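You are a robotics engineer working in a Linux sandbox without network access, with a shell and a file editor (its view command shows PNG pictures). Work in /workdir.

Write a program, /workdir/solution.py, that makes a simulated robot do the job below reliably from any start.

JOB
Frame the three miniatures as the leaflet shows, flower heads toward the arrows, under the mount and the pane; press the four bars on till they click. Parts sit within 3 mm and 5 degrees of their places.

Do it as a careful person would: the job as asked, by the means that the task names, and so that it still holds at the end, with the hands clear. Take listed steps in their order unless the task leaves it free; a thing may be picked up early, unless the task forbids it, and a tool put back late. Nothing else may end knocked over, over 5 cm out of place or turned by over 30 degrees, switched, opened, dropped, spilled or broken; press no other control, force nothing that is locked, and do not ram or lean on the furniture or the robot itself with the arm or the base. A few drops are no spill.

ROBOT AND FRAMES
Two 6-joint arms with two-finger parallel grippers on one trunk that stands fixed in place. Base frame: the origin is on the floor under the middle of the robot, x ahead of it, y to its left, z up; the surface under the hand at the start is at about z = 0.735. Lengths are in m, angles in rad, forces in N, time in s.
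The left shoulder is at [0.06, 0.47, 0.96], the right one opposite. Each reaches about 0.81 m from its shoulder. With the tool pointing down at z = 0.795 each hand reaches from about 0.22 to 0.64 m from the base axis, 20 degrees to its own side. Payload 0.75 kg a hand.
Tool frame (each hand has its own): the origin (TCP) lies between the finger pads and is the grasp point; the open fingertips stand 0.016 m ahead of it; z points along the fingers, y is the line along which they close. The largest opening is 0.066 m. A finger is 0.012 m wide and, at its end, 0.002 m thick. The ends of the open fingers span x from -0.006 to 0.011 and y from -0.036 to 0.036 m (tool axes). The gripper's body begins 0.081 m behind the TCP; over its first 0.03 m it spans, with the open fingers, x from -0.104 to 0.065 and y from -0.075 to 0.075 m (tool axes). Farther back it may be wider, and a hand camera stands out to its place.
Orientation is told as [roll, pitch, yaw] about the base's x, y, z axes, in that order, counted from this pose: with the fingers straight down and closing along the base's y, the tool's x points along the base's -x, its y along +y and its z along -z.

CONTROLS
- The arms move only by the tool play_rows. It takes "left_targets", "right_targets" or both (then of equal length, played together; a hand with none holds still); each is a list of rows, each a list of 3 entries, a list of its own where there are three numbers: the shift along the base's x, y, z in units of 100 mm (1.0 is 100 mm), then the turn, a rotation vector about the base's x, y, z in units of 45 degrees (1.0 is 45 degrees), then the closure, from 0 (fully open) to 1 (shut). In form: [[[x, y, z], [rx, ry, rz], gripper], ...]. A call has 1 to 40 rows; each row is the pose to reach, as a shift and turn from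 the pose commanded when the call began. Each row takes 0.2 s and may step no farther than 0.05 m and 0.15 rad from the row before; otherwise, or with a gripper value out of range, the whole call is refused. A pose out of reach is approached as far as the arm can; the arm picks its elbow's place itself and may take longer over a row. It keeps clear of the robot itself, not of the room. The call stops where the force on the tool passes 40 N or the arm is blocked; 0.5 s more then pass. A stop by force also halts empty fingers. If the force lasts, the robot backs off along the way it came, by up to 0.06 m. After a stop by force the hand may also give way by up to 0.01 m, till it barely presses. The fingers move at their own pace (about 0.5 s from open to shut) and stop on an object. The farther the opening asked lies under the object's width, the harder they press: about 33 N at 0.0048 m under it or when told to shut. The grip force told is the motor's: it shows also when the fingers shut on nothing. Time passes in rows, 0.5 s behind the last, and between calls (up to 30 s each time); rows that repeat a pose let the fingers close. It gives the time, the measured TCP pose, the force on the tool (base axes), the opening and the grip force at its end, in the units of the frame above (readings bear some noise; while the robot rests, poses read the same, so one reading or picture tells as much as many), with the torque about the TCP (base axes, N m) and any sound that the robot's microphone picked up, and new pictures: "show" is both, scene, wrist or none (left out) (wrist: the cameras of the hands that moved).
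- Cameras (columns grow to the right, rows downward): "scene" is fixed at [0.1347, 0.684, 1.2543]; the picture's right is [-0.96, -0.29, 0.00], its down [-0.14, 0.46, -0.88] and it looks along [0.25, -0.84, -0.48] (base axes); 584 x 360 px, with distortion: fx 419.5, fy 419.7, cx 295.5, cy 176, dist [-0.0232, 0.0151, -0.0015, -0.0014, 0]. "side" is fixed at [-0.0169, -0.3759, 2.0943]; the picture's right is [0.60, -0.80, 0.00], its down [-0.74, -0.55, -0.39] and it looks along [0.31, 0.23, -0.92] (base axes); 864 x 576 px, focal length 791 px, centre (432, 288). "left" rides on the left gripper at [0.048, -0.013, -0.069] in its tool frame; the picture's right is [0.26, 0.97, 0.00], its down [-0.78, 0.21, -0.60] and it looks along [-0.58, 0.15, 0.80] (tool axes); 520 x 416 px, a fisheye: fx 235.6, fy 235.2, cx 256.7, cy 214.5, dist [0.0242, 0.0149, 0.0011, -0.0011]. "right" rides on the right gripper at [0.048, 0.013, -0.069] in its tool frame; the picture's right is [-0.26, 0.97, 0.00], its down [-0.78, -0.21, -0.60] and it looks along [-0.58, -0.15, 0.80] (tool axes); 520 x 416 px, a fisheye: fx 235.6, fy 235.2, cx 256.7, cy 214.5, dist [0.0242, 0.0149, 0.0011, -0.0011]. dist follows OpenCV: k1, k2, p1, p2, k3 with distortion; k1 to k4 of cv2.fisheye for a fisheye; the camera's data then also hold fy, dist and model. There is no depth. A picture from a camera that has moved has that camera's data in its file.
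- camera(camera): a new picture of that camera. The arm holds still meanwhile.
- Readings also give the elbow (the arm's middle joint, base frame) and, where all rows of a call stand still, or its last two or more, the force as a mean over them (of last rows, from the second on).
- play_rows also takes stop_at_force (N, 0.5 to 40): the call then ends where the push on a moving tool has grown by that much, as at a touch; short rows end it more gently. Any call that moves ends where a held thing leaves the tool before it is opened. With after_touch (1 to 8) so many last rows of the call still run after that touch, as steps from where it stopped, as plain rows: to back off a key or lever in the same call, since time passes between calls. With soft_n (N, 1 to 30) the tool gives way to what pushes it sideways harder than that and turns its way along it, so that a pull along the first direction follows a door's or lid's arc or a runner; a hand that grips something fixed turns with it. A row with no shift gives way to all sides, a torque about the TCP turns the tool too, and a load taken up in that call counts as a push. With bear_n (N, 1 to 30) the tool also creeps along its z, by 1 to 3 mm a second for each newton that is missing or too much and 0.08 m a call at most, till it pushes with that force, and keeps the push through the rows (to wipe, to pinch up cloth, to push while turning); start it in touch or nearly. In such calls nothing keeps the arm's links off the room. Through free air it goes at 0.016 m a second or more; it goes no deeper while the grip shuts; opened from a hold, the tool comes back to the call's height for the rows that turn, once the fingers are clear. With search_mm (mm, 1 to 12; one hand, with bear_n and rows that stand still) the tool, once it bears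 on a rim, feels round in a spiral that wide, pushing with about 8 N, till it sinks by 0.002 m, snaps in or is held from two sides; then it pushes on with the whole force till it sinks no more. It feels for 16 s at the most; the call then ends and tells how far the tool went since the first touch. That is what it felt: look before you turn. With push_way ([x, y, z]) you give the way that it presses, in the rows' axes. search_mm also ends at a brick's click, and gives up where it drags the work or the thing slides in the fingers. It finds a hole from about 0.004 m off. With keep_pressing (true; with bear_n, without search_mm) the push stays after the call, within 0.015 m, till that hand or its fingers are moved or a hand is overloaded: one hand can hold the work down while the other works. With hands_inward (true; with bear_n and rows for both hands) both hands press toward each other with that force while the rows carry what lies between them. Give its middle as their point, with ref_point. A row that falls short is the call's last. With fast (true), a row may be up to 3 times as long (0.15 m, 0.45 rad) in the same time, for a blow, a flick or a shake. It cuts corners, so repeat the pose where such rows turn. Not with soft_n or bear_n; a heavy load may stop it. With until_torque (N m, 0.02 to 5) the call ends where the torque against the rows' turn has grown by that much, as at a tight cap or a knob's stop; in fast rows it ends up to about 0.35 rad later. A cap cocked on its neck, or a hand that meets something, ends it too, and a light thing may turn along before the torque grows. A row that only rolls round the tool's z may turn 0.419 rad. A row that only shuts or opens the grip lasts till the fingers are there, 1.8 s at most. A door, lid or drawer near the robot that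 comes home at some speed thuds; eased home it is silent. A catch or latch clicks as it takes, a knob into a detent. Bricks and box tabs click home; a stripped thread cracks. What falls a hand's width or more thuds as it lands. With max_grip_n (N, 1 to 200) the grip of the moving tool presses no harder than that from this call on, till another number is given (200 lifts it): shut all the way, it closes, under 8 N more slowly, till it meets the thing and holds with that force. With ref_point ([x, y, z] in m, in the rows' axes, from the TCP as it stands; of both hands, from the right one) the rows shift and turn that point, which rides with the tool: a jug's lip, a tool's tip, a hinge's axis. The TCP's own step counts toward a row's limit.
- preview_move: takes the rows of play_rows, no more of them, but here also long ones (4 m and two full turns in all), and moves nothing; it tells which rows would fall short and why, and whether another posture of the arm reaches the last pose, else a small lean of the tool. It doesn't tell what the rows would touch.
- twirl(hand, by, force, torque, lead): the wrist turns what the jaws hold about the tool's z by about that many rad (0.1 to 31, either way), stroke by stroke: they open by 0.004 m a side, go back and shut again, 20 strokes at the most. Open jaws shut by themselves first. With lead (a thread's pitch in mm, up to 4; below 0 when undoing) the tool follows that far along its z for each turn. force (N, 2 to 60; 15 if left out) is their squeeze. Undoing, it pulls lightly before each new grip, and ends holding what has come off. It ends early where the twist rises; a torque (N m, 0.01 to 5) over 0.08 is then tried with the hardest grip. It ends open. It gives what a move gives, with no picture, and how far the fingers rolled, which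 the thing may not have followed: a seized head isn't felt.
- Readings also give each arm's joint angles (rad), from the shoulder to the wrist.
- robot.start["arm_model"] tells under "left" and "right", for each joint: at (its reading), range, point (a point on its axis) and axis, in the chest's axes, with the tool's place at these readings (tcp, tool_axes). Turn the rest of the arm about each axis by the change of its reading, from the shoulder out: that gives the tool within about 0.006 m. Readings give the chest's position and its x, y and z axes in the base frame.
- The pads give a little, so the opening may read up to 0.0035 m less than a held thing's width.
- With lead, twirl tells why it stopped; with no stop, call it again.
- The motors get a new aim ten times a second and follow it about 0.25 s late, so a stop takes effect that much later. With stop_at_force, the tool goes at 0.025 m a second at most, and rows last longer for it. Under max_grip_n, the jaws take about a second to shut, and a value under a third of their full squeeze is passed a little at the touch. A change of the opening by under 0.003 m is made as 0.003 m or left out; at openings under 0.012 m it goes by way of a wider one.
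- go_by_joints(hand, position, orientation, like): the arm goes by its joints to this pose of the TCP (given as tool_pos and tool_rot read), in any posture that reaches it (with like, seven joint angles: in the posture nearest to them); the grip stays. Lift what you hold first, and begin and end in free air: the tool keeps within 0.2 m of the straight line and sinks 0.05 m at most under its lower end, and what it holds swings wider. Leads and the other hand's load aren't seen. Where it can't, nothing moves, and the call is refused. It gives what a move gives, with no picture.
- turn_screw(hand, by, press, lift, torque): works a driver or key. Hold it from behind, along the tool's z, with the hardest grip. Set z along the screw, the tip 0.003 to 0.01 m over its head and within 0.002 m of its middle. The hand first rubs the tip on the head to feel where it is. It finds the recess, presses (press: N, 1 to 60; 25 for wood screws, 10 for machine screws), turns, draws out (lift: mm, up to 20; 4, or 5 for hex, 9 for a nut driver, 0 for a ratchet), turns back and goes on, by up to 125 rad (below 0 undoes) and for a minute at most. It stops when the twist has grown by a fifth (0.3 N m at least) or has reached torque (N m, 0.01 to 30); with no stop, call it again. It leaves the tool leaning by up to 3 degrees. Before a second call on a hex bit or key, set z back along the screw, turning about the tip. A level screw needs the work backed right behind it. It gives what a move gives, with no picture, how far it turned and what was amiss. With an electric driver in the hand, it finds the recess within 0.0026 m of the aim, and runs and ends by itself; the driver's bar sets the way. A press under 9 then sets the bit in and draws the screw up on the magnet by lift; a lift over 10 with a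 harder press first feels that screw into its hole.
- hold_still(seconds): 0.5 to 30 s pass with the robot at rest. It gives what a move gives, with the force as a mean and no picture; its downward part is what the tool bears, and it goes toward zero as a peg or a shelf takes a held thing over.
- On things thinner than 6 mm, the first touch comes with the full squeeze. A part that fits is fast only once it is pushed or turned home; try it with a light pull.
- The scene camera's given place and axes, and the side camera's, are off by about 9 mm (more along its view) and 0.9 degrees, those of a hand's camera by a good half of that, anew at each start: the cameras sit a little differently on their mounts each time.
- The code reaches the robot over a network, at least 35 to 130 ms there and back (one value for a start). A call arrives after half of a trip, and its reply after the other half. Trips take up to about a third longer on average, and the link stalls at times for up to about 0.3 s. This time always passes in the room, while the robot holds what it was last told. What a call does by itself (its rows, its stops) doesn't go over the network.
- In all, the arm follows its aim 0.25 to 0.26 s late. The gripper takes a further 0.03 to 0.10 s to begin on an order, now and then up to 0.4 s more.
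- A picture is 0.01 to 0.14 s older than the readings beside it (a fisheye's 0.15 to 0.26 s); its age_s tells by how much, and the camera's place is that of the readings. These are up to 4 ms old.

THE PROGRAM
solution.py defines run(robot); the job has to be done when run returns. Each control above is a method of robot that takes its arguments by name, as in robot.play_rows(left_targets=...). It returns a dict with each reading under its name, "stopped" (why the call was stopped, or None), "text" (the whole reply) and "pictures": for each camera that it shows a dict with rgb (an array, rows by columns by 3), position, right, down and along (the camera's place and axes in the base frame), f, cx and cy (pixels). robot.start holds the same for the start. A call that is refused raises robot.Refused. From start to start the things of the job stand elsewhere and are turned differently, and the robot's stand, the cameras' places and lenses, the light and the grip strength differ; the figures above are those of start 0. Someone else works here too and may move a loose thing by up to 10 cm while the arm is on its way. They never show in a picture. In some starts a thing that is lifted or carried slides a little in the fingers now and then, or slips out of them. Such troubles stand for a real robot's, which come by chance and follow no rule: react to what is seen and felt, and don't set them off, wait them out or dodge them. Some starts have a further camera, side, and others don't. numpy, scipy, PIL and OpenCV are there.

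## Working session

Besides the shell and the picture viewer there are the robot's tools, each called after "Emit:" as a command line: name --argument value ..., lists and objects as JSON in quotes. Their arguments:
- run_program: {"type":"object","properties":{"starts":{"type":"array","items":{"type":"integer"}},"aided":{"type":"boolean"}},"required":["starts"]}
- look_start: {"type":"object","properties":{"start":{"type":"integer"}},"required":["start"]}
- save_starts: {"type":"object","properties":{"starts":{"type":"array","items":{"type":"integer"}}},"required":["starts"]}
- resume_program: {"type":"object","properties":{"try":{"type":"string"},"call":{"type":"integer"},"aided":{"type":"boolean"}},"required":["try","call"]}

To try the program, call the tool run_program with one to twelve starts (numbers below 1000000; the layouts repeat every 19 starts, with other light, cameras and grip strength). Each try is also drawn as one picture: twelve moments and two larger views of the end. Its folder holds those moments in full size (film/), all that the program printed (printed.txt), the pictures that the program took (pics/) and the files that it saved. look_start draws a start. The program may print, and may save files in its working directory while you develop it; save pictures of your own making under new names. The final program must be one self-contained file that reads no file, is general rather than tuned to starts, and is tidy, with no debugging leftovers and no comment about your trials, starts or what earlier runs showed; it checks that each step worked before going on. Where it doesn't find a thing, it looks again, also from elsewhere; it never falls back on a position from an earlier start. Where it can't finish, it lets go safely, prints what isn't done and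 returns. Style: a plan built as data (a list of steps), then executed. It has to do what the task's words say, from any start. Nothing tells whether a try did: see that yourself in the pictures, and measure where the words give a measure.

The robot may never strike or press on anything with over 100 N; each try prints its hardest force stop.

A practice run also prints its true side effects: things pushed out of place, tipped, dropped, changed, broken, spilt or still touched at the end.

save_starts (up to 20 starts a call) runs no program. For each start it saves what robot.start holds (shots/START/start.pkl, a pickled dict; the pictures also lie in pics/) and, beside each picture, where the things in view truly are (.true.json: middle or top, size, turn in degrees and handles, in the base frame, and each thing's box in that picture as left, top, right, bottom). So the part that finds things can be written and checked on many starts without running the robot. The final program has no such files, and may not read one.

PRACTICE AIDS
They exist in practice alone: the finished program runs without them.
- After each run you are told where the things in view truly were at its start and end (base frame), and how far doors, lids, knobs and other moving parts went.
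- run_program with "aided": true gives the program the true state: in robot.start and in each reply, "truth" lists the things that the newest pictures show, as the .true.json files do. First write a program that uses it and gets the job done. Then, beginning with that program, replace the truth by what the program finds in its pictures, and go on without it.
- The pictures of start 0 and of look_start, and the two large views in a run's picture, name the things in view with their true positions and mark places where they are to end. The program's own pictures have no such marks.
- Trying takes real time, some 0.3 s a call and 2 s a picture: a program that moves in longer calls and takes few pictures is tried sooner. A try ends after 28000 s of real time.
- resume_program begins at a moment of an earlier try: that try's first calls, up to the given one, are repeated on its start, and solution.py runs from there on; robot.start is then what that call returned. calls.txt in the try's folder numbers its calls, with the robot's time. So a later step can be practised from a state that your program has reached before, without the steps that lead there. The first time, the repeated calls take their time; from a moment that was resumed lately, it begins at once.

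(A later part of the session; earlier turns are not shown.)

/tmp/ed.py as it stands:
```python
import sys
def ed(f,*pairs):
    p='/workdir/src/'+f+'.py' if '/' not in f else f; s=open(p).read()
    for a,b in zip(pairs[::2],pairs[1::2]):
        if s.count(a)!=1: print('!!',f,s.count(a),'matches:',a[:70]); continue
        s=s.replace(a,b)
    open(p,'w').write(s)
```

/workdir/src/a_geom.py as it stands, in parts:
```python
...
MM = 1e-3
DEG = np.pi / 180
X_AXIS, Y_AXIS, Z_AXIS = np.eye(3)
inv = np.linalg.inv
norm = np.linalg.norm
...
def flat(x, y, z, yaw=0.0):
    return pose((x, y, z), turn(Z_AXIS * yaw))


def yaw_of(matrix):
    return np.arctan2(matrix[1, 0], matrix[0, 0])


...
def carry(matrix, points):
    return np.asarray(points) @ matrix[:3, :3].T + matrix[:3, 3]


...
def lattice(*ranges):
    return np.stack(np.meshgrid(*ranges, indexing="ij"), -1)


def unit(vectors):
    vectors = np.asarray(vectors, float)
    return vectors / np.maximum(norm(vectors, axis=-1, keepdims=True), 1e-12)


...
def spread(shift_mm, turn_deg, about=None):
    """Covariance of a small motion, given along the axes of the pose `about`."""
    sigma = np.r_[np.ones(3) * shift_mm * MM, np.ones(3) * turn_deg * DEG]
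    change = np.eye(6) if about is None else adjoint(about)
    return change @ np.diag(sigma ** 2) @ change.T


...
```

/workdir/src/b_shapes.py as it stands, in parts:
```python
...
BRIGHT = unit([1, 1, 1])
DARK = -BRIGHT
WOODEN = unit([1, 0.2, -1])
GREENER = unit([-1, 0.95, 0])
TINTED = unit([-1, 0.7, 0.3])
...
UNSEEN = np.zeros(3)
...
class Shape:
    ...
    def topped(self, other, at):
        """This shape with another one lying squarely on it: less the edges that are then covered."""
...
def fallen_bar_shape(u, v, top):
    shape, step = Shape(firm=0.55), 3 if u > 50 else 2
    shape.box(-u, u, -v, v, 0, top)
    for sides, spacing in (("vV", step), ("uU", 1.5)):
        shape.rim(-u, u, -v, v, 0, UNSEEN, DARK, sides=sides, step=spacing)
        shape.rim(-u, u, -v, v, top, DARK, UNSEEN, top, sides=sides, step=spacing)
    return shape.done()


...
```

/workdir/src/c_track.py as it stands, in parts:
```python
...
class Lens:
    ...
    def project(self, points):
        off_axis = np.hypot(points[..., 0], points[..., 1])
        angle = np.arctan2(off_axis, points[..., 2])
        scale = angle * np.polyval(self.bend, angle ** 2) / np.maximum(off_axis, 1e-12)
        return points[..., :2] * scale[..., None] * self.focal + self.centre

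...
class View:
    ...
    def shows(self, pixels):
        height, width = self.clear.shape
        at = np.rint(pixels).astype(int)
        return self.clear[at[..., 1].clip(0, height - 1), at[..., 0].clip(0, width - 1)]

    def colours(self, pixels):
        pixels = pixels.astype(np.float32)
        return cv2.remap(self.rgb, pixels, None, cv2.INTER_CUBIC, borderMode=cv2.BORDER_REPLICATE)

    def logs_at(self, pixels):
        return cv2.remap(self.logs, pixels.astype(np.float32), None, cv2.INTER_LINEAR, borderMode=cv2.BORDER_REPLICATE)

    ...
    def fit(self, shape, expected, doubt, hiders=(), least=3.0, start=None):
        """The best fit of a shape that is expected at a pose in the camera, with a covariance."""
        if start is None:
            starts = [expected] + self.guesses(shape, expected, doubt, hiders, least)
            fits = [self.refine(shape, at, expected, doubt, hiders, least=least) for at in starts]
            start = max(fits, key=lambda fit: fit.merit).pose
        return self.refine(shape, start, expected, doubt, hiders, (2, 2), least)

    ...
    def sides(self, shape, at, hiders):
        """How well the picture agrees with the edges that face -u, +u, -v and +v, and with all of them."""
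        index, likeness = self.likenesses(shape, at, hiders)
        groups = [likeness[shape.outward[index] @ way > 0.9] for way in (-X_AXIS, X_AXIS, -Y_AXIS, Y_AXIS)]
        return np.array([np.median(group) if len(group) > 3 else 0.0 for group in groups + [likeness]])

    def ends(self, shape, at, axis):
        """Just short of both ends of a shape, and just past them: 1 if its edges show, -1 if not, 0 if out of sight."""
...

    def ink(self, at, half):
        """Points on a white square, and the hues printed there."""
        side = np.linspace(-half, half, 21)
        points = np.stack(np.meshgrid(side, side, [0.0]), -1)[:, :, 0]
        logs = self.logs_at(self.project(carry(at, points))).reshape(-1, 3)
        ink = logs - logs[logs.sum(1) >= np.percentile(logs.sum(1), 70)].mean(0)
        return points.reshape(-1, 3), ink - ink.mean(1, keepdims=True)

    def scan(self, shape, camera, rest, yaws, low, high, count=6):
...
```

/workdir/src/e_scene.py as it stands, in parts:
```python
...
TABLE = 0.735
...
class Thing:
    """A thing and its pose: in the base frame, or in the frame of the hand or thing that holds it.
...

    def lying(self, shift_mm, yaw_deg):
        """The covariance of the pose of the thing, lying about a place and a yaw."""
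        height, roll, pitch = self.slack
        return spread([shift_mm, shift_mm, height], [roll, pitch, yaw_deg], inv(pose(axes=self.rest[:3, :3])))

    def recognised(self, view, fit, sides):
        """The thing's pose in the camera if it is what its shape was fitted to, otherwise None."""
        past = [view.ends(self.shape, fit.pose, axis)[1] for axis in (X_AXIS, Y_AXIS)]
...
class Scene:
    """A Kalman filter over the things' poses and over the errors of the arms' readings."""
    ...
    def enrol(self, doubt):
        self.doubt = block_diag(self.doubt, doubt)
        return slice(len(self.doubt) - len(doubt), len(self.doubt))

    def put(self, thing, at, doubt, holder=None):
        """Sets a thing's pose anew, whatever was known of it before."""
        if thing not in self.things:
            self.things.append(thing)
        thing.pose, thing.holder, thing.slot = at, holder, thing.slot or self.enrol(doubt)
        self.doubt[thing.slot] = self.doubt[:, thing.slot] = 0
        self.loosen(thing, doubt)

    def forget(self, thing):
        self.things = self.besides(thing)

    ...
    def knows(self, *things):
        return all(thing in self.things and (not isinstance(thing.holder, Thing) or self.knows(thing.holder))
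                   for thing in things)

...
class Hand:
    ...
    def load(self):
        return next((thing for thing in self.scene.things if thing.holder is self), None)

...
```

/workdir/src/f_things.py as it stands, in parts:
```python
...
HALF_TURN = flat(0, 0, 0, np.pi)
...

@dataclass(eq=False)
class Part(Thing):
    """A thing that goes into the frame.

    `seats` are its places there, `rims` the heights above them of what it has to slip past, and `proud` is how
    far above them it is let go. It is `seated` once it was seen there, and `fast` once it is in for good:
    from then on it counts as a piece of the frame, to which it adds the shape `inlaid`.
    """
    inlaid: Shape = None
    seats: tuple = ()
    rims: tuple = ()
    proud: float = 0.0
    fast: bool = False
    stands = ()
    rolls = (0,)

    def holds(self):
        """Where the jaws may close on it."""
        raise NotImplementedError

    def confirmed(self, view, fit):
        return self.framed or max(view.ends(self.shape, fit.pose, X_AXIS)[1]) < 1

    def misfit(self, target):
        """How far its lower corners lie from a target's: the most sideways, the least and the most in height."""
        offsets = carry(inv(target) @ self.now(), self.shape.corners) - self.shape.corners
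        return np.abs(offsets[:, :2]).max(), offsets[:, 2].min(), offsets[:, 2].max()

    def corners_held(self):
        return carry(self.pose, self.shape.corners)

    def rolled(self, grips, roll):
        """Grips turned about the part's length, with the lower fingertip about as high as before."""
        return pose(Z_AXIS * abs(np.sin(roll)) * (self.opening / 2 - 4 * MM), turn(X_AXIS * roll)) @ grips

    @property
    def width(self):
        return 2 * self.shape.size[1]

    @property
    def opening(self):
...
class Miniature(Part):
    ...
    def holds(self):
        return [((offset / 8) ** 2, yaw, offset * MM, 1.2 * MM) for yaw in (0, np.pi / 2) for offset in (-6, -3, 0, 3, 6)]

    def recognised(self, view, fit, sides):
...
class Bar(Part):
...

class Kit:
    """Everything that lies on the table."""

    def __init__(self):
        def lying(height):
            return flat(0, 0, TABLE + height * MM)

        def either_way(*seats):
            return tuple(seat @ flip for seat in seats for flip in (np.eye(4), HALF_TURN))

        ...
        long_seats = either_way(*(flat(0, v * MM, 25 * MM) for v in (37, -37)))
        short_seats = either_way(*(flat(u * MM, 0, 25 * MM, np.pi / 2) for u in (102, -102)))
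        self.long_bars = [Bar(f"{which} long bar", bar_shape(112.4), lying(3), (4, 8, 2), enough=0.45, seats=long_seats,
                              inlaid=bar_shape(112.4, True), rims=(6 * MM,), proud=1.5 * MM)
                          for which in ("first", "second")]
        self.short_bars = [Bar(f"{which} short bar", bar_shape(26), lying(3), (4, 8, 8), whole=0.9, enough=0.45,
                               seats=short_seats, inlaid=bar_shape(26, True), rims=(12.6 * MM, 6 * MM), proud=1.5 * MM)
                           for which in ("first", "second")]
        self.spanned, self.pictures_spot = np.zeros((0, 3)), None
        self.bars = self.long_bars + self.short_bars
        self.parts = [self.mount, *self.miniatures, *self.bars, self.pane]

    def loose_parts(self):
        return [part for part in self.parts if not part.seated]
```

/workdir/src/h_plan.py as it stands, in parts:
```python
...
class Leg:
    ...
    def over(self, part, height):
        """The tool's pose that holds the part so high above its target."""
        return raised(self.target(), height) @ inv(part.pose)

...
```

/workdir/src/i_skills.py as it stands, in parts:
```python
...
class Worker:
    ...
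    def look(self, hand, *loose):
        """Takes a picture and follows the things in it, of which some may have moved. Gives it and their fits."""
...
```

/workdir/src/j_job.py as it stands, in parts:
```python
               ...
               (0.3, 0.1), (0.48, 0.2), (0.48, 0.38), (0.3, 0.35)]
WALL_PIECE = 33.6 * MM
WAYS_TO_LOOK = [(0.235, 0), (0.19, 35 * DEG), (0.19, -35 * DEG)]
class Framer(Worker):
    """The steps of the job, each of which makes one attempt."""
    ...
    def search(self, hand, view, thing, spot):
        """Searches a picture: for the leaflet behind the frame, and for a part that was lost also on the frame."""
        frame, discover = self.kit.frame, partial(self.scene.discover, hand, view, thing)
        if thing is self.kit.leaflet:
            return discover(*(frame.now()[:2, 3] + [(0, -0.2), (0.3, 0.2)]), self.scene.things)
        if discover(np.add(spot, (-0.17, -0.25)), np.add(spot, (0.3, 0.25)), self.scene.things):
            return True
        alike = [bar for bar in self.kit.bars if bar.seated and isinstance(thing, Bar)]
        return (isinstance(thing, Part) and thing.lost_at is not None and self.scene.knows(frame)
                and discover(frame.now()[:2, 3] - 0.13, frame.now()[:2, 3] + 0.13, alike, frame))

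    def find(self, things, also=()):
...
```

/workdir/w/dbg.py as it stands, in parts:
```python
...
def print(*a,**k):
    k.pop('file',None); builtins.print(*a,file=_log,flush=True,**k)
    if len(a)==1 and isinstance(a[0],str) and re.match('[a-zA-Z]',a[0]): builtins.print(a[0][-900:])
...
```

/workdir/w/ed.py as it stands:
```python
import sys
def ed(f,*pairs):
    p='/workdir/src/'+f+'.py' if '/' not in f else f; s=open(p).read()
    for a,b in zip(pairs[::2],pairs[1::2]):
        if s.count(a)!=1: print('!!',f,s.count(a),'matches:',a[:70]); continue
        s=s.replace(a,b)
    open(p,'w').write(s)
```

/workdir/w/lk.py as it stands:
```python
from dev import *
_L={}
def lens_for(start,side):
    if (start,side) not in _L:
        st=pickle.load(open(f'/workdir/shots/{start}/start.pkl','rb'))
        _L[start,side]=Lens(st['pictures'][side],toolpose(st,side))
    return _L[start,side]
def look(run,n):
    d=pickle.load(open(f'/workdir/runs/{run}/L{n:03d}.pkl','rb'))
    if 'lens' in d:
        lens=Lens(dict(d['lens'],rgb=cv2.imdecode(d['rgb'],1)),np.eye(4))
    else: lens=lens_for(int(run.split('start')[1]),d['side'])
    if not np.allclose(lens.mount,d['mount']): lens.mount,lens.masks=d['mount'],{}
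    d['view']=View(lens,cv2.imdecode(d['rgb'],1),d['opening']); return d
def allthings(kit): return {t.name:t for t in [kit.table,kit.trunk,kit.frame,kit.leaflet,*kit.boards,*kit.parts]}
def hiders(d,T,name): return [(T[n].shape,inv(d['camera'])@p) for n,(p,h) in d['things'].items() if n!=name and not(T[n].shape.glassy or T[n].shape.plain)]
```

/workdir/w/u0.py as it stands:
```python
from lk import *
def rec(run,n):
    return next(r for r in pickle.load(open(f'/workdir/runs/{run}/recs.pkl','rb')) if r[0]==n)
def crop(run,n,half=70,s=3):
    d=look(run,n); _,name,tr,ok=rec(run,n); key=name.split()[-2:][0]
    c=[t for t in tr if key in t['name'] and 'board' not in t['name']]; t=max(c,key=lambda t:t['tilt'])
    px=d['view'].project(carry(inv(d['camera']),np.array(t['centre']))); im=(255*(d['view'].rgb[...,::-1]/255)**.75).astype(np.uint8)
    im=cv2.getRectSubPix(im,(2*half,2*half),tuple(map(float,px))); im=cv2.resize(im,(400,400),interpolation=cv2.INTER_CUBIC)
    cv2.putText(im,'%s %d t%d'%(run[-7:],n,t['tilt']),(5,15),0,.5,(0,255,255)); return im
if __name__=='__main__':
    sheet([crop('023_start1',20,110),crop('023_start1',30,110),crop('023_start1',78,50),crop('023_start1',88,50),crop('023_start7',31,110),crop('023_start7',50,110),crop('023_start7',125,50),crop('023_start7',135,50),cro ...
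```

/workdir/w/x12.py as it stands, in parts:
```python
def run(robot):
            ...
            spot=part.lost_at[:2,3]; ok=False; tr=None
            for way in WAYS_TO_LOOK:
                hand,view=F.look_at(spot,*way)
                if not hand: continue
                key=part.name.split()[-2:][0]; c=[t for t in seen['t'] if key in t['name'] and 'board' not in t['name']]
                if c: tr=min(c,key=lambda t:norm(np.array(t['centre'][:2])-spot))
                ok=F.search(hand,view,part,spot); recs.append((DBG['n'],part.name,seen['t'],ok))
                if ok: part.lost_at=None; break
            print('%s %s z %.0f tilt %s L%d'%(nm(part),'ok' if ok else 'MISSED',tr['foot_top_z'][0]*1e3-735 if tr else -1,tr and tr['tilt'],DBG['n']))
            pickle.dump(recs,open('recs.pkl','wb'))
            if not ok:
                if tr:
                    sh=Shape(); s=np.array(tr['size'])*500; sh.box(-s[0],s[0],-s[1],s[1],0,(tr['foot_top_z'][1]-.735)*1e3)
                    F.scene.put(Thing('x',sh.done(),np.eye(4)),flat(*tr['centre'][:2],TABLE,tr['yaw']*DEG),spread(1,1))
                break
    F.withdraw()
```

View /workdir/w/a.png

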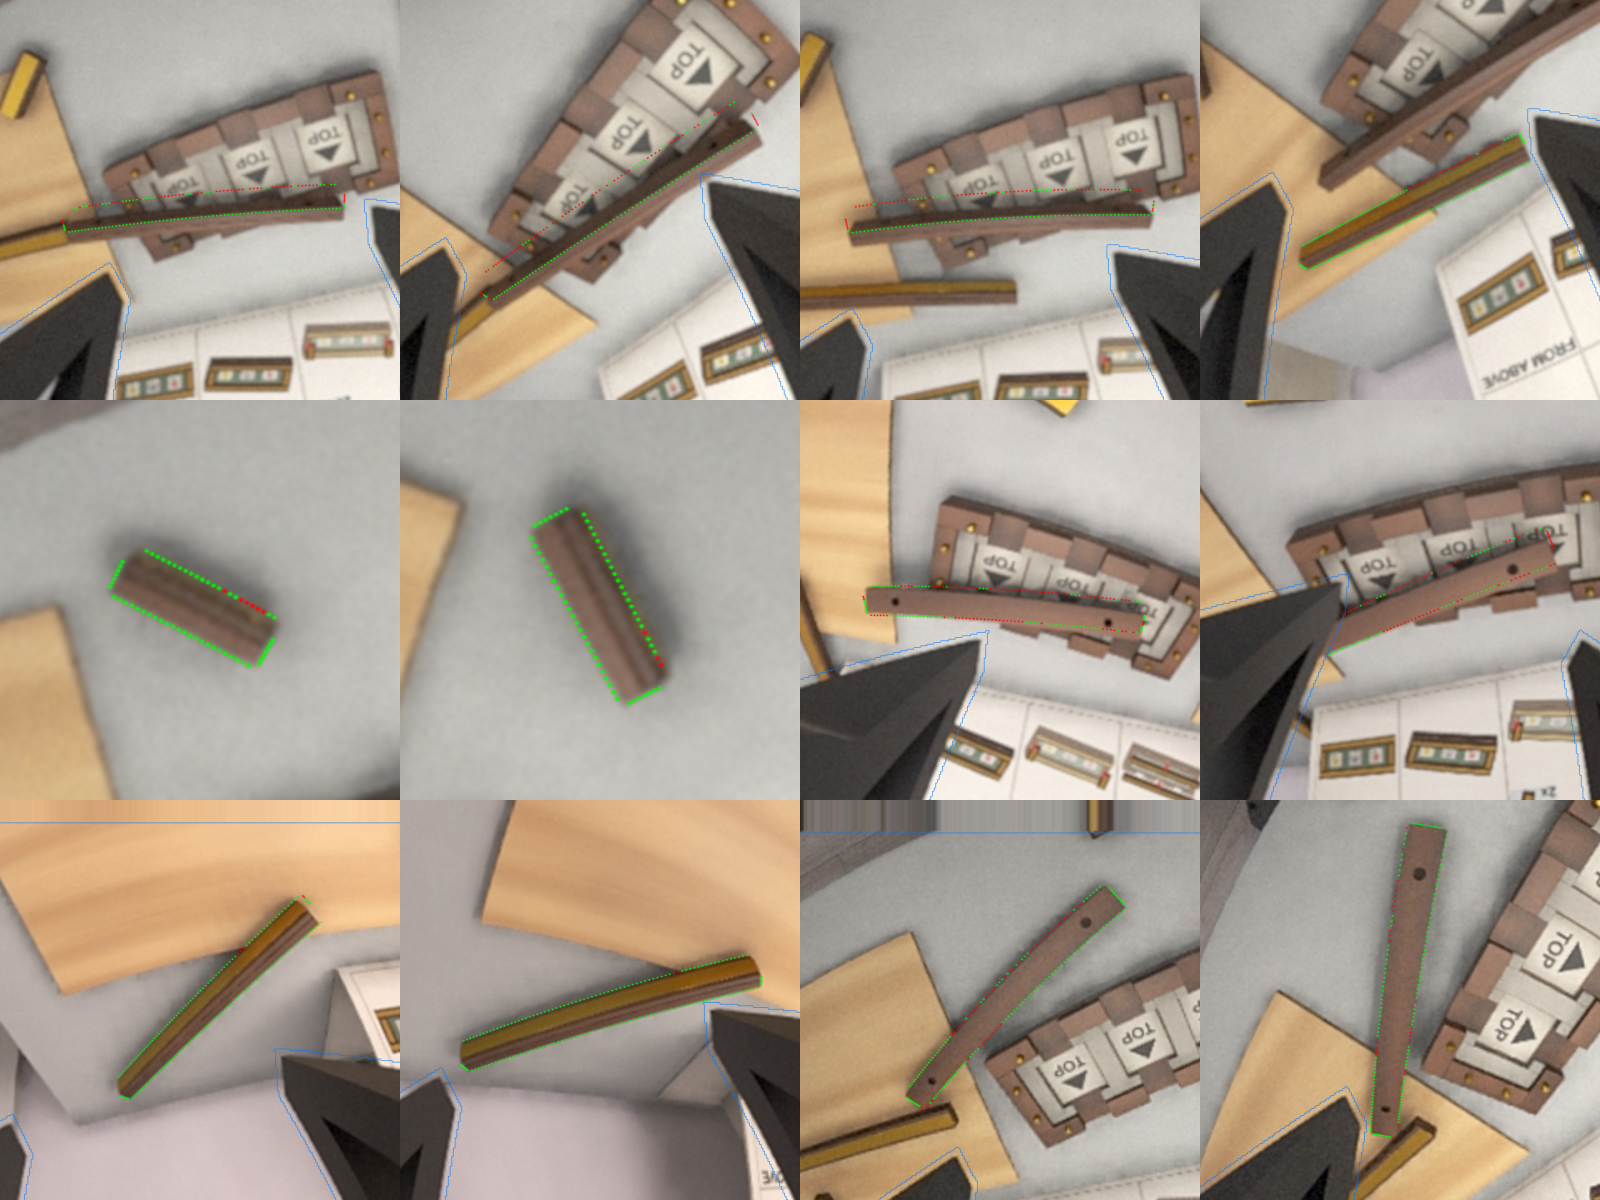

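```bash
cd /workdir/w; export OMP_NUM_THREADS=1 OPENBLAS_NUM_THREADS=1
python3 - <<'E'
from ed import ed
ed('b_shapes','''top, DARK, UNSEEN, top, sides=sides''','''top, BROWN, BRIGHT, top, sides=sides''',
'''GREENER = ''','''BROWN = unit([-0.3, -1, -0.9])
GREENER = ''')
ed('c_track','''    def ink(self, at, half):
        """Points on a white square, and the hues printed there."""
        side = np.linspace(-half, half, 21)
        points = np.stack(np.meshgrid(side, side, [0.0]), -1)[:, :, 0]
        logs = self.logs_at(self.project(carry(at, points))).reshape(-1, 3)
        ink = logs - logs[logs.sum(1) >= np.percentile(logs.sum(1), 70)].mean(0)
        return points.reshape(-1, 3), ink - ink.mean(1, keepdims=True)
''','''    def surface(self, at, *ranges):
        """A lattice of points on a thing, and the logarithms of their colours."""
        points = lattice(*ranges).reshape(-1, 3)
        return points, self.logs_at(self.project(carry(at, points))[None])[0]

    def ink(self, at, half):
        """Points on a white square, and the hues printed there."""
        side = np.linspace(-half, half, 21)
        points, logs = self.surface(at, side, side, [0.0])
        ink = logs - logs[logs.sum(1) >= np.percentile(logs.sum(1), 70)].mean(0)
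        return points, ink - ink.mean(1, keepdims=True)
''')
ed('f_things','''    stands = ()
    rolls = (0,)
''','''    stands = ()
    upsets = ()
    rolls = (0,)
''','''    def confirmed(self, view, fit):
        return self.framed or max(''','''    def lying(self, shift_mm, yaw_deg):
        """A part that was lost may lie higher, and lean on something."""
        lean = np.minimum(15, 0.8 / self.shape.size[1::-1])
        return super().lying(shift_mm, yaw_deg) + (self.lost_at is not None) * spread([0, 0, 8], [*lean, 0])

    def confirmed(self, view, fit):
        return self.framed or max(''',
'''        return [((offset / 8) ** 2, yaw, offset * MM, 1.2 * MM) for yaw in (0, np.pi / 2) for offset in (-6, -3, 0, 3, 6)]
''','''        deep = [((offset / 8) ** 2, yaw, offset * MM, 1.2 * MM) for yaw in (0, np.pi / 2) for offset in (-6, -3, 0, 3, 6)]
        return deep + [(20, yaw, 0, 3.5 * MM) for yaw in (0, np.pi / 2)]
''',
'''class Kit:
''','''@dataclass(eq=False)
class Upset(Part):
    """A part as it lies when it has fallen over.

    `tips` are the turns that take it past its balance, and `grasps` the holds from which they can be made.
    """
    original: Part = None
    tips: tuple = ()
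    grasps: tuple = ()

    def holds(self):
        return self.grasps


class BlankMiniature(Upset):
    def recognised(self, view, fit, sides):
        side = np.linspace(-17 * MM, 17 * MM, 21)
        logs = view.surface(fit.pose, side, side, self.shape.size[2:])[1]
        return fit.pose if sides.min() > 0.6 and logs.std(0).max() < 0.04 and np.ptp(logs.mean(0)) < 0.3 else None


class FallenBar(Upset):
    """A bar on its back, with the sockets up, or on its side, with the gilt strip toward +v."""

    def marks(self, view, at, v, z):
        """Whether the middle line of a face is gilt, and whether it shows both sockets."""
        length = self.shape.size[0]
        points, logs = view.surface(at, np.arange(4 * MM - length, length - 4 * MM, MM), [v], [z])
        light, socket = logs.mean(1), 85 * MM if length > 0.1 else 15 * MM
        depth = np.median(light) - max(light[abs(points[:, 0] - u) < 5 * MM].min() for u in (-socket, socket))
        return np.median(logs[:, 1] - logs[:, 2]) > 0.3, depth > 0.12

    def recognised(self, view, fit, sides):
        _, half, height = self.shape.size
        facing = np.sign(inv(fit.pose)[1, 3])
        top, wall = self.marks(view, fit.pose, 0, height), self.marks(view, fit.pose, facing * half, height / 2)
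        on_back = 2 * half > height
        if sides[4] < 0.55 or top != (False, on_back) or not (on_back or any(wall)):
            return None
        return fit.pose if wall[0] == (facing > 0) else fit.pose @ HALF_TURN

    def confirmed(self, view, fit):
        return True


def upsets_of(part):
    """The ways in which a miniature or a bar may lie after a fall."""
    def upset(kind, shape, tips, grasps, **more):
        return kind(f"fallen {part.name}", shape, part.rest, part.slack, original=part, tips=tips, grasps=grasps, **more)

    endwise = [way * 108 * DEG * axis for way in (-1, 1) for axis in (Y_AXIS, X_AXIS)]
    if isinstance(part, Miniature):
        grasps = [(0, yaw, offset, 1.2 * MM) for yaw in (0, np.pi / 2) for offset in (-12 * MM, 12 * MM)]
        return [upset(BlankMiniature, part.shape, endwise, grasps, turns=part.turns, whole=0.95, sure=0.85)]
    length = part.shape.size[0]
    fallen = partial(upset, FallenBar, whole=0.8, sure=0.5, enough=0.4)
    tips = [way * 75 * DEG * X_AXIS for way in (-1, 1)] if length > 0.1 else endwise[::2]
    return [fallen(fallen_bar_shape(length / MM, 10.2, 13.2), tips, [(0, 0, u * length, 3 * MM) for u in (-0.5, 0.5)]),
            fallen(fallen_bar_shape(length / MM, 6.6, 20.4), [48 * DEG * X_AXIS],
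                   [(abs(u), 0, u * length, 13 * MM) for u in (-0.3, 0, 0.3)])]


class Kit:
''','''        self.parts = [self.mount, *self.miniatures, *self.bars, self.pane]
''','''        self.parts = [self.mount, *self.miniatures, *self.bars, self.pane]
        for part in self.miniatures + self.bars:
            part.upsets = upsets_of(part)
        self.upsets = [upset for part in self.parts for upset in part.upsets]
''')
ed('j_job','''        """Searches a picture: for the leaflet behind the frame, and for a part that was lost also on the frame."""
        frame, discover = self.kit.frame, partial(self.scene.discover, hand, view, thing)
        if thing is self.kit.leaflet:
            return discover(*(frame.now()[:2, 3] + [(0, -0.2), (0.3, 0.2)]), self.scene.things)
        if discover(np.add(spot, (-0.17, -0.25)), np.add(spot, (0.3, 0.25)), self.scene.things):
            return True
        alike = [bar for bar in self.kit.bars if bar.seated and isinstance(thing, Bar)]
        return (isinstance(thing, Part) and thing.lost_at is not None and self.scene.knows(frame)
                and discover(frame.now()[:2, 3] - 0.13, frame.now()[:2, 3] + 0.13, alike, frame))
''','''        """Searches a picture about a spot, or for the leaflet behind the frame. Gives what it found.

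        A part that was lost may have fallen over, and may lie on the frame or on other parts.
        """
        frame, discover = self.kit.frame, partial(self.scene.discover, hand, view)
        area = frame.now()[:2, 3] + [(0, -0.2), (0.3, 0.2)] if thing is self.kit.leaflet else spot + SEARCH_AREA
        searches = [(thing, *area, self.scene.things)]
        if isinstance(thing, Part) and thing.lost_at is not None and self.scene.knows(frame):
            alike = [part for part in self.kit.parts if type(part) is type(thing) and (self.scene.knows(part) or part.fast)]
            for upset in thing.upsets:
                upset.lost_at = thing.lost_at
            searches = [(upset, *area, alike) for upset in thing.upsets] + searches
            searches += [(thing, *(frame.now()[:2, 3] + [[-0.13], [0.13]]), alike, frame)]
            searches += [] if thing.shape.glassy else [(thing, *area, [frame, self.kit.leaflet, *alike])]
        return next((search[0] for search in searches if discover(*search)), None)
''','''WALL_PIECE = ''','''SEARCH_AREA = np.array([(-0.17, -0.25), (0.3, 0.25)])
WALL_PIECE = ''')
E
cat > u2.py <<'E'
from u0 import *
class Stub:
    holder=None
    def __init__(s,sc,d): s.d=d; s.errors=np.zeros(15); s.slot=sc.enrol(np.eye(15)*1e-10); sc.hands.append(s)
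    def now(s): return s.d['tool']
    def camera(s): return s.d['camera']
    def error_rates(s): return np.zeros((6,15))
def rebuild(d):
    F=Framer.__new__(Framer); F.scene,F.kit=Scene(),Kit(); T=allthings(F.kit); h=Stub(F.scene,d); F.hands=[h]
    for n,(p,_) in d['things'].items():
        if n in T: F.scene.put(T[n],p,spread(.3,.2))
    for n,p in d['seated'].items():
        T[n].pose,T[n].holder,T[n].seated,T[n].fast=p,F.kit.frame,True,True
        if T[n].inlaid: F.kit.frame.shape=F.kit.frame.shape.topped(T[n].inlaid,p)
    return F,h,T
if __name__=='__main__':
  for run in sys.argv[1:]:
    for n,name,tr,ok in pickle.load(open(f'/workdir/runs/{run}/recs.pkl','rb')):
        d=look(run,n); F,h,T=rebuild(d); p=T[name]; F.scene.forget(p); p.lost_at=np.eye(4); t0=time.time()
        tool=d['tool']; spot=(tool[:3,3]+tool[:3,2]*(TABLE-tool[2,3])/tool[2,2])[:2]
        g=F.search(h,d['view'],p,spot); key=name.split()[-2:][0]; c=[t for t in tr if key in t['name'] and 'board' not in t['name']]
        s='%s %d %s was %s:'%(run[-7:],n,name[:12],ok)
        if g:
            ctr=carry(g.now(),g.shape.hull.mean(0)); t=min(c,key=lambda t:norm(ctr-t['centre']))
            s+=' %s w%.0f off %s yaw %.0f/%.0f tilt %.0f/%d'%(type(g).__name__,g.width*1e3,((ctr-t['centre'])*1e3).round(),yaw_of(g.now())/DEG,t['yaw'],np.arccos(g.now()[2,2])/DEG,t['tilt'])
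        else: s+=' - '+str([(t['tilt'],t['foot_top_z'][0]) for t in c])
        print(s,'%.0fs'%(time.time()-t0),flush=True)
E
(python3 u2.py 023_start1 023_start15 > o1.txt 2>&1 &) ; timeout 560 python3 u2.py 023_start7; cat o1.txt
```

```text
_start7 21 first long b was False: Bar w20 off [10. -6. -7.] yaw -92/-98 tilt 2/6 5s
_start7 22 first long b was True: Bar w20 off [3. 8. 1.] yaw -97/-98 tilt 5/6 10s
_start7 31 first long b was False: FallenBar w20 off [ 13.   2. -14.] yaw -87/-85 tilt 20/156 2s
_start7 32 first long b was False: FallenBar w20 off [ 7.  5. -5.] yaw -86/-85 tilt 22/156 2s
_start7 33 first long b was False: FallenBar w20 off [-55.  86.  -9.] yaw -95/-85 tilt 1/156 1s
_start7 41 second long  was False: - [(2, 0.735), (156, 0.754)] 8s
_start7 42 second long  was True: Bar w20 off [6. 6. 1.] yaw -171/-171 tilt 4/2 10s
_start7 50 second long  was False: FallenBar w13 off [ 7.  6. -0.] yaw 131/131 tilt 4/88 4s
_start7 51 second long  was False: FallenBar w13 off [6. 5. 1.] yaw 131/131 tilt 3/88 5s
_start7 52 second long  was False: FallenBar w13 off [ 8.  6. -2.] yaw 131/131 tilt 6/88 4s
_start7 60 first short  was True: Bar w20 off [1. 4. 7.] yaw -128/142 tilt 9/0 3s
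_start7 68 first short  was True: Bar w20 off [1. 4. 8.] yaw -140/130 tilt 9/0 3s
_start7 76 first short  was True: Bar w20 off [0. 4. 8.] yaw -117/154 tilt 6/0 3s
_start7 84 first short  was True: FallenBar w13 off [107.  57.   8.] yaw -82/161 tilt 6/0 2s
_start7 92 second short was True: FallenBar w13 off [187.   2.   1.] yaw 130/-178 tilt 6/0 2s
_start7 100 second short was True: FallenBar w13 off [185.   7.   2.] yaw 131/179 tilt 7/0 2s
_start7 108 second short was True: FallenBar w13 off [199.  -2.   2.] yaw 131/-169 tilt 6/0 2s
_start7 116 second short was True: FallenBar w13 off [171. -28.  -1.] yaw 131/-151 tilt 7/0 2s
_start7 125 pink miniatu was False: BlankMiniature w42 off [ 0.  6. -0.] yaw -107/73 tilt 0/180 0s
_start7 126 pink miniatu was False: BlankMiniature w42 off [ 0.  5. -0.] yaw -107/73 tilt 0/180 0s
_start7 127 pink miniatu was False: BlankMiniature w42 off [ 0.  6. -1.] yaw -107/73 tilt 0/180 0s
_start7 135 purple minia was False: BlankMiniature w42 off [  46. -158.  -12.] yaw -107/-86 tilt 0/1 0s
_start7 136 purple minia was False: BlankMiniature w42 off [  45. -157.  -12.] yaw -107/-86 tilt 1/1 0s
_start7 137 purple minia was False: BlankMiniature w42 off [  46. -158.  -12.] yaw -107/-86 tilt 1/1 1s
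_start7 145 mount was True: Sheet w60 off [-1.  6.  1.] yaw -85/-85 tilt 0/0 2s
_start7 153 mount was True: Sheet w60 off [-1.  4.  2.] yaw -77/-78 tilt 2/3 1s
_start7 161 pane was True: Sheet w60 off [-1.  6. -1.] yaw -84/-85 tilt 3/0 2s
_start7 169 pane was True: Sheet w60 off [-2.  6. -1.] yaw -84/-85 tilt 1/0 3s
_start1 20 first long b was False: FallenBar w20 off [-56.  45. -27.] yaw -85/79 tilt 4/90 2s
_start1 21 first long b was False: FallenBar w13 off [ 21.  30. -20.] yaw -102/79 tilt 1/90 4s
_start1 22 first long b was False: FallenBar w13 off [ 18.  24. -17.] yaw -103/79 tilt 2/90 4s
_start1 30 second long  was False: FallenBar w13 off [ 2. -4. -0.] yaw 73/-106 tilt 3/90 4s
_start1 31 second long  was False: FallenBar w13 off [ 2. -3.  0.] yaw 73/-106 tilt 2/90 4s
_start1 32 second long  was False: FallenBar w13 off [ 2. -3. -1.] yaw 73/-106 tilt 2/90 3s
_start1 40 first short  was False: FallenBar w13 off [159.  17.   5.] yaw 74/72 tilt 5/0 1s
_start1 41 first short  was True: FallenBar w13 off [180.  83.   3.] yaw 72/72 tilt 2/0 1s
_start1 50 first short  was True: FallenBar w13 off [159.  17.   5.] yaw 74/72 tilt 2/0 1s
_start1 58 first short  was False: FallenBar w13 off [158.  17.   5.] yaw 76/72 tilt 5/0 2s
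_start1 59 first short  was False: FallenBar w13 off [179.  84.   4.] yaw 71/72 tilt 2/0 2s
_start1 60 first short  was False: FallenBar w13 off [157.  18.   5.] yaw 72/72 tilt 3/0 2s
_start1 68 second short was False: FallenBar w20 off [ 95. 268.  -2.] yaw -86/100 tilt 1/0 1s
_start1 69 second short was False: FallenBar w13 off [163.  50.   3.] yaw 71/100 tilt 4/0 2s
_start1 70 second short was True: FallenBar w13 off [177.  95.   3.] yaw 74/100 tilt 2/0 2s
_start1 78 second short was False: - [(90, 0.735), (0, 0.0)] 4s
_start1 79 second short was False: FallenBar w20 off [90. 50. -0.] yaw -85/134 tilt 3/90 1s
_start1 80 second short was False: - [(90, 0.735), (0, 0.0)] 5s
_start1 88 pink miniatu was False: Miniature w42 off [ 4. -3. -3.] yaw -86/-85 tilt 9/17 2s
_start1 89 pink miniatu was False: Miniature w42 off [ 4. -3. -1.] yaw -85/-85 tilt 15/17 3s
_start1 90 pink miniatu was False: Miniature w42 off [ 4. -3. -0.] yaw -85/-85 tilt 16/17 2s
start15 21 first long b was False: FallenBar w20 off [20. 82. -1.] yaw -77/-61 tilt 4/178 2s
start15 22 first long b was False: - [(178, 0.735), (0, 0.741)] 12s
start15 23 first long b was False: FallenBar w20 off [18. 94. -1.] yaw -76/-61 tilt 4/178 2s
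start15 31 second long  was True: FallenBar w20 off [-1. -3.  1.] yaw -61/-60 tilt 3/178 2s
start15 39 second long  was True: Bar w20 off [-2. -3.  1.] yaw -134/-133 tilt 0/0 6s
```

```bash
cd /workdir; grep -n "class Upset" -A62 src/f_things.py | head -80; sed -n 1,45p src/j_job.py
```

```text
147:class Upset(Part):
148-    """A part as it lies when it has fallen over.
149-
150-    `tips` are the turns that take it past its balance, and `grasps` the holds from which they can be made.
151-    """
152-    original: Part = None
153-    tips: tuple = ()
154-    grasps: tuple = ()
155-
156-    def holds(self):
157-        return self.grasps
158-
159-
160-class BlankMiniature(Upset):
161-    def recognised(self, view, fit, sides):
162-        side = np.linspace(-17 * MM, 17 * MM, 21)
163-        logs = view.surface(fit.pose, side, side, self.shape.size[2:])[1]
164-        return fit.pose if sides.min() > 0.6 and logs.std(0).max() < 0.04 and np.ptp(logs.mean(0)) < 0.3 else None
165-
166-
167-class FallenBar(Upset):
168-    """A bar on its back, with the sockets up, or on its side, with the gilt strip toward +v."""
169-
170-    def marks(self, view, at, v, z):
171-        """Whether the middle line of a face is gilt, and whether it shows both sockets."""
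172-        length = self.shape.size[0]
173-        points, logs = view.surface(at, np.arange(4 * MM - length, length - 4 * MM, MM), [v], [z])
174-        light, socket = logs.mean(1), 85 * MM if length > 0.1 else 15 * MM
175-        depth = np.median(light) - max(light[abs(points[:, 0] - u) < 5 * MM].min() for u in (-socket, socket))
176-        return np.median(logs[:, 1] - logs[:, 2]) > 0.3, depth > 0.12
177-
178-    def recognised(self, view, fit, sides):
179-        _, half, height = self.shape.size
180-        facing = np.sign(inv(fit.pose)[1, 3])
181-        top, wall = self.marks(view, fit.pose, 0, height), self.marks(view, fit.pose, facing * half, height / 2)
182-        on_back = 2 * half > height
183-        if sides[4] < 0.55 or top != (False, on_back) or not (on_back or any(wall)):
184-            return None
185-        return fit.pose if wall[0] == (facing > 0) else fit.pose @ HALF_TURN
186-
187-    def confirmed(self, view, fit):
188-        return True
189-
190-
191-def upsets_of(part):
192-    """The ways in which a miniature or a bar may lie after a fall."""
193-    def upset(kind, shape, tips, grasps, **more):
194-        return kind(f"fallen {part.name}", shape, part.rest, part.slack, original=part, tips=tips, grasps=grasps, **more)
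195-
196-    endwise = [way * 108 * DEG * axis for way in (-1, 1) for axis in (Y_AXIS, X_AXIS)]
197-    if isinstance(part, Miniature):
198-        grasps = [(0, yaw, offset, 1.2 * MM) for yaw in (0, np.pi / 2) for offset in (-12 * MM, 12 * MM)]
199-        return [upset(BlankMiniature, part.shape, endwise, grasps, turns=part.turns, whole=0.95, sure=0.85)]
200-    length = part.shape.size[0]
201-    fallen = partial(upset, FallenBar, whole=0.8, sure=0.5, enough=0.4)
202-    tips = [way * 75 * DEG * X_AXIS for way in (-1, 1)] if length > 0.1 else endwise[::2]
203-    return [fallen(fallen_bar_shape(length / MM, 10.2, 13.2), tips, [(0, 0, u * length, 3 * MM) for u in (-0.5, 0.5)]),
204-            fallen(fallen_bar_shape(length / MM, 6.6, 20.4), [48 * DEG * X_AXIS],
205-                   [(abs(u), 0, u * length, 13 * MM) for u in (-0.3, 0, 0.3)])]
206-
207-
208-class Kit:
209-    """Everything that lies on the table."""
# ---------------------------------------------------------------- the job

TABLE_SPOTS = [(0.3, -0.03), (0.51, -0.08), (0.52, -0.28), (0.55, -0.47), (0.3, -0.42), (0.3, -0.22),
               (0.3, 0.1), (0.48, 0.2), (0.48, 0.38), (0.3, 0.35)]
SEARCH_AREA = np.array([(-0.17, -0.25), (0.3, 0.25)])
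WALL_PIECE = 33.6 * MM
WAYS_TO_LOOK = [(0.235, 0), (0.19, 35 * DEG), (0.19, -35 * DEG)]


class Framer(Worker):
    """The steps of the job, each of which makes one attempt."""

    def look_at(self, spot, distance, yaw, lean=None):
        """Looks at a spot of the table. Gives the hand and its picture, or nothing if no hand gets there."""
        axes = leaning_down(yaw, -np.interp(spot[0], (0.3, 0.65), (0, 33 * DEG)) if lean is None else lean)
        tool = pose((max(spot[0], 0.28), spot[1], TABLE) - distance * axes[:, 2], axes)
        for hand in sorted(self.hands, key=lambda hand: (bool(hand.load()), abs(hand.chain.shoulder[1] - spot[1]))):
            room = distances(carry(tool, hand.bulk()), self.scene.besides(hand.load())).min()
            if room > 0.012 and strain(hand, hand.chain.wrist(tool)) < np.inf and hand.can_take(tool, FULL_OPENING):
                self.travel(hand, tool, FULL_OPENING)
                return hand, self.look(hand)[0]
        return None, None

    def search(self, hand, view, thing, spot):
        """Searches a picture about a spot, or for the leaflet behind the frame. Gives what it found.

        A part that was lost may have fallen over, and may lie on the frame or on other parts.
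        """
        frame, discover = self.kit.frame, partial(self.scene.discover, hand, view)
        area = frame.now()[:2, 3] + [(0, -0.2), (0.3, 0.2)] if thing is self.kit.leaflet else spot + SEARCH_AREA
        searches = [(thing, *area, self.scene.things)]
        if isinstance(thing, Part) and thing.lost_at is not None and self.scene.knows(frame):
            alike = [part for part in self.kit.parts if type(part) is type(thing) and (self.scene.knows(part) or part.fast)]
            for upset in thing.upsets:
                upset.lost_at = thing.lost_at
            searches = [(upset, *area, alike) for upset in thing.upsets] + searches
            searches += [(thing, *(frame.now()[:2, 3] + [[-0.13], [0.13]]), alike, frame)]
            searches += [] if thing.shape.glassy else [(thing, *area, [frame, self.kit.leaflet, *alike])]
        return next((search[0] for search in searches if discover(*search)), None)

    def find(self, things, also=()):
        """Looks for things, first where they were lost and then all over the table, and for some more on the way."""
        lost = [thing.lost_at[:2, 3] for thing in things if thing.lost_at is not None and not self.scene.knows(thing)]
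        stops = [(spot, way, ()) for spot in lost for way in WAYS_TO_LOOK]
        stops += [(spot, way, () if way[1] else also) for way in WAYS_TO_LOOK for spot in TABLE_SPOTS]
```

```bash
cd /workdir/w; export OMP_NUM_THREADS=1 OPENBLAS_NUM_THREADS=1
python3 - <<'E'
from ed import ed
ed('f_things','''        """Whether the middle line of a face is gilt, and whether it shows both sockets."""
''','''        """What the middle line of a face shows: gilt, wood with both sockets, bare wood or none of these."""
''','''        return np.median(logs[:, 1] - logs[:, 2]) > 0.3, depth > 0.12
''','''        redder, yellower = np.median(-np.diff(logs), 0)
        return None if redder < 0.08 else "gilt" if yellower > 0.3 else "sockets" if depth > 0.12 else "wood"
''','''        on_back = 2 * half > height
        if sides[4] < 0.55 or top != (False, on_back) or not (on_back or any(wall)):
            return None
        return fit.pose if wall[0] == (facing > 0) else fit.pose @ HALF_TURN
''','''        marked = top == "sockets" if 2 * half > height else top == "wood" and wall in ("gilt", "sockets")
        goes_on = self.shape.size[0] < 0.1 and max(view.ends(self.shape, fit.pose, X_AXIS)[1]) > 0
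        if not marked or goes_on or sides[4] < 0.55 or not view.shows(view.project(carry(fit.pose, self.shape.hull))).all():
            return None
        return fit.pose if (wall == "gilt") == (facing > 0) else fit.pose @ HALF_TURN
''','''FallenBar, whole=0.8,''','''FallenBar, whole=0.4,''',
'''        self.spanned, self.pictures_spot =''','''        self.walls = [Thing("wall", fallen_bar_shape(half, 9, 38), pose=flat(u * MM, v * MM, 0, yaw), holder=self.frame)
                      for half, u, v, yaw in ((113, 0, 39, 0), (113, 0, -39, 0), (48, 104, 0, np.pi / 2), (48, -104, 0, np.pi / 2))]
        self.spanned, self.pictures_spot =''')
ed('j_job','''            searches = [(upset, *area, alike) for upset in thing.upsets] + searches
''','''            dark = self.kit.walls * isinstance(thing, Bar)
            searches = [(upset, *area, alike + dark) for upset in thing.upsets] + searches
''')
ed('/workdir/w/u2.py','''        g=F.search''','''        for t in tr:
            if t['tilt']>45 and t['foot_top_z'][0]>.7 and not(t['name'].split()[0] in name and norm(np.array(t['centre'][:2])-spot)<.1):
                k=F.kit; o=Miniature('x',k.miniatures[0].shape) if 'mini' in t['name'] else Bar('x',(k.long_bars if 'long' in t['name'] else k.short_bars)[0].shape)
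                k.parts.append(o); F.scene.put(o,flat(*t['centre'][:2],t['centre'][2]-.005,t['yaw']*DEG+('short' in t['name'])*np.pi/2),spread(1,1))
        g=F.search''')
E
(python3 u2.py 023_start1 023_start15 > o1.txt 2>&1 &) ; timeout 560 python3 u2.py 023_start7; sleep 20; cat o1.txt
```

```text
_start7 21 first long b was False: Bar w20 off [10. -6. -7.] yaw -92/-98 tilt 2/6 9s
_start7 22 first long b was True: Bar w20 off [3. 8. 1.] yaw -97/-98 tilt 5/6 11s
_start7 31 first long b was False: - [(2, 0.735), (156, 0.754)] 10s
_start7 32 first long b was False: FallenBar w20 off [ 9.  5. -8.] yaw -87/-85 tilt 23/156 2s
_start7 33 first long b was False: - [(2, 0.735), (156, 0.754)] 10s
_start7 41 second long  was False: - [(2, 0.735), (156, 0.754)] 9s
_start7 42 second long  was True: Bar w20 off [6. 6. 1.] yaw -171/-171 tilt 4/2 12s
_start7 50 second long  was False: FallenBar w13 off [ 7.  6. -0.] yaw 131/131 tilt 4/88 5s
_start7 51 second long  was False: FallenBar w13 off [6. 5. 1.] yaw 131/131 tilt 3/88 5s
_start7 52 second long  was False: FallenBar w13 off [21. -9. -3.] yaw 131/131 tilt 6/88 4s
_start7 60 first short  was True: Bar w20 off [1. 4. 7.] yaw -128/142 tilt 9/0 3s
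_start7 68 first short  was True: Bar w20 off [1. 4. 8.] yaw -140/130 tilt 9/0 2s
_start7 76 first short  was True: Bar w20 off [0. 4. 8.] yaw -117/154 tilt 6/0 3s
_start7 84 first short  was True: Bar w20 off [1. 4. 7.] yaw -110/161 tilt 8/0 3s
_start7 92 second short was True: Bar w20 off [4. 4. 2.] yaw -87/-178 tilt 4/0 2s
_start7 100 second short was True: Bar w20 off [5. 4. 2.] yaw -90/179 tilt 3/0 3s
_start7 108 second short was True: Bar w20 off [5. 4. 2.] yaw -77/-169 tilt 3/0 5s
_start7 116 second short was True: Bar w20 off [3. 5. 3.] yaw -61/-151 tilt 3/0 2s
_start7 125 pink miniatu was False: BlankMiniature w42 off [ 0.  6. -0.] yaw -107/73 tilt 0/180 0s
_start7 126 pink miniatu was False: BlankMiniature w42 off [ 0.  5. -0.] yaw -107/73 tilt 0/180 0s
_start7 127 pink miniatu was False: BlankMiniature w42 off [ 0.  6. -1.] yaw -107/73 tilt 0/180 0s
_start7 135 purple minia was False: Miniature w42 off [-1.  5. -1.] yaw -85/-86 tilt 1/1 2s
_start7 136 purple minia was False: - [(1, 0.751)] 3s
_start7 137 purple minia was False: - [(1, 0.751)] 3s
_start7 145 mount was True: Sheet w60 off [-1.  6.  1.] yaw -85/-85 tilt 0/0 2s
_start7 153 mount was True: Sheet w60 off [-1.  4.  2.] yaw -77/-78 tilt 2/3 1s
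_start7 161 pane was True: Sheet w60 off [-1.  6. -1.] yaw -84/-85 tilt 3/0 3s
_start7 169 pane was True: Sheet w60 off [-2.  6. -1.] yaw -84/-85 tilt 1/0 3s
_start1 20 first long b was False: - [(90, 0.76), (0, 0.741)] 7s
_start1 21 first long b was False: - [(90, 0.76), (0, 0.741)] 11s
_start1 22 first long b was False: - [(90, 0.76), (0, 0.741)] 10s
_start1 30 second long  was False: - [(90, 0.76), (90, 0.741)] 9s
_start1 31 second long  was False: - [(90, 0.76), (90, 0.741)] 9s
_start1 32 second long  was False: - [(90, 0.76), (90, 0.741)] 9s
_start1 40 first short  was False: Bar w20 off [ 1. -1.  5.] yaw -53/-141 tilt 8/12 3s
_start1 41 first short  was True: Bar w20 off [ 0. -3.  4.] yaw -52/-141 tilt 6/12 3s
_start1 50 first short  was True: Bar w20 off [ 1. -2.  3.] yaw -173/-83 tilt 2/8 5s
_start1 58 first short  was False: - [(0, 0.741), (0, 0.0)] 5s
_start1 59 first short  was False: - [(0, 0.741), (0, 0.0)] 5s
_start1 60 first short  was False: - [(0, 0.741), (0, 0.0)] 4s
_start1 68 second short was False: Bar w20 off [-0. -2.  3.] yaw -171/100 tilt 4/0 2s
_start1 69 second short was False: Bar w20 off [-0. -3.  3.] yaw -170/100 tilt 6/0 3s
_start1 70 second short was True: Bar w20 off [ 0. -2.  2.] yaw -171/100 tilt 3/0 3s
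_start1 78 second short was False: - [(90, 0.735), (0, 0.0)] 5s
_start1 79 second short was False: - [(90, 0.735), (0, 0.0)] 5s
_start1 80 second short was False: FallenBar w13 off [ 1. -3. -1.] yaw 41/134 tilt 6/90 2s
_start1 88 pink miniatu was False: Miniature w42 off [ 4. -3. -3.] yaw -86/-85 tilt 9/17 2s
_start1 89 pink miniatu was False: Miniature w42 off [ 4. -3. -1.] yaw -85/-85 tilt 15/17 3s
_start1 90 pink miniatu was False: Miniature w42 off [ 4. -3. -0.] yaw -85/-85 tilt 16/17 2s
start15 21 first long b was False: - [(178, 0.735), (0, 0.741)] 7s
start15 22 first long b was False: - [(178, 0.735), (0, 0.741)] 8s
start15 23 first long b was False: - [(178, 0.735), (0, 0.741)] 9s
start15 31 second long  was True: FallenBar w20 off [-1. -3.  1.] yaw -61/-60 tilt 3/178 2s
```

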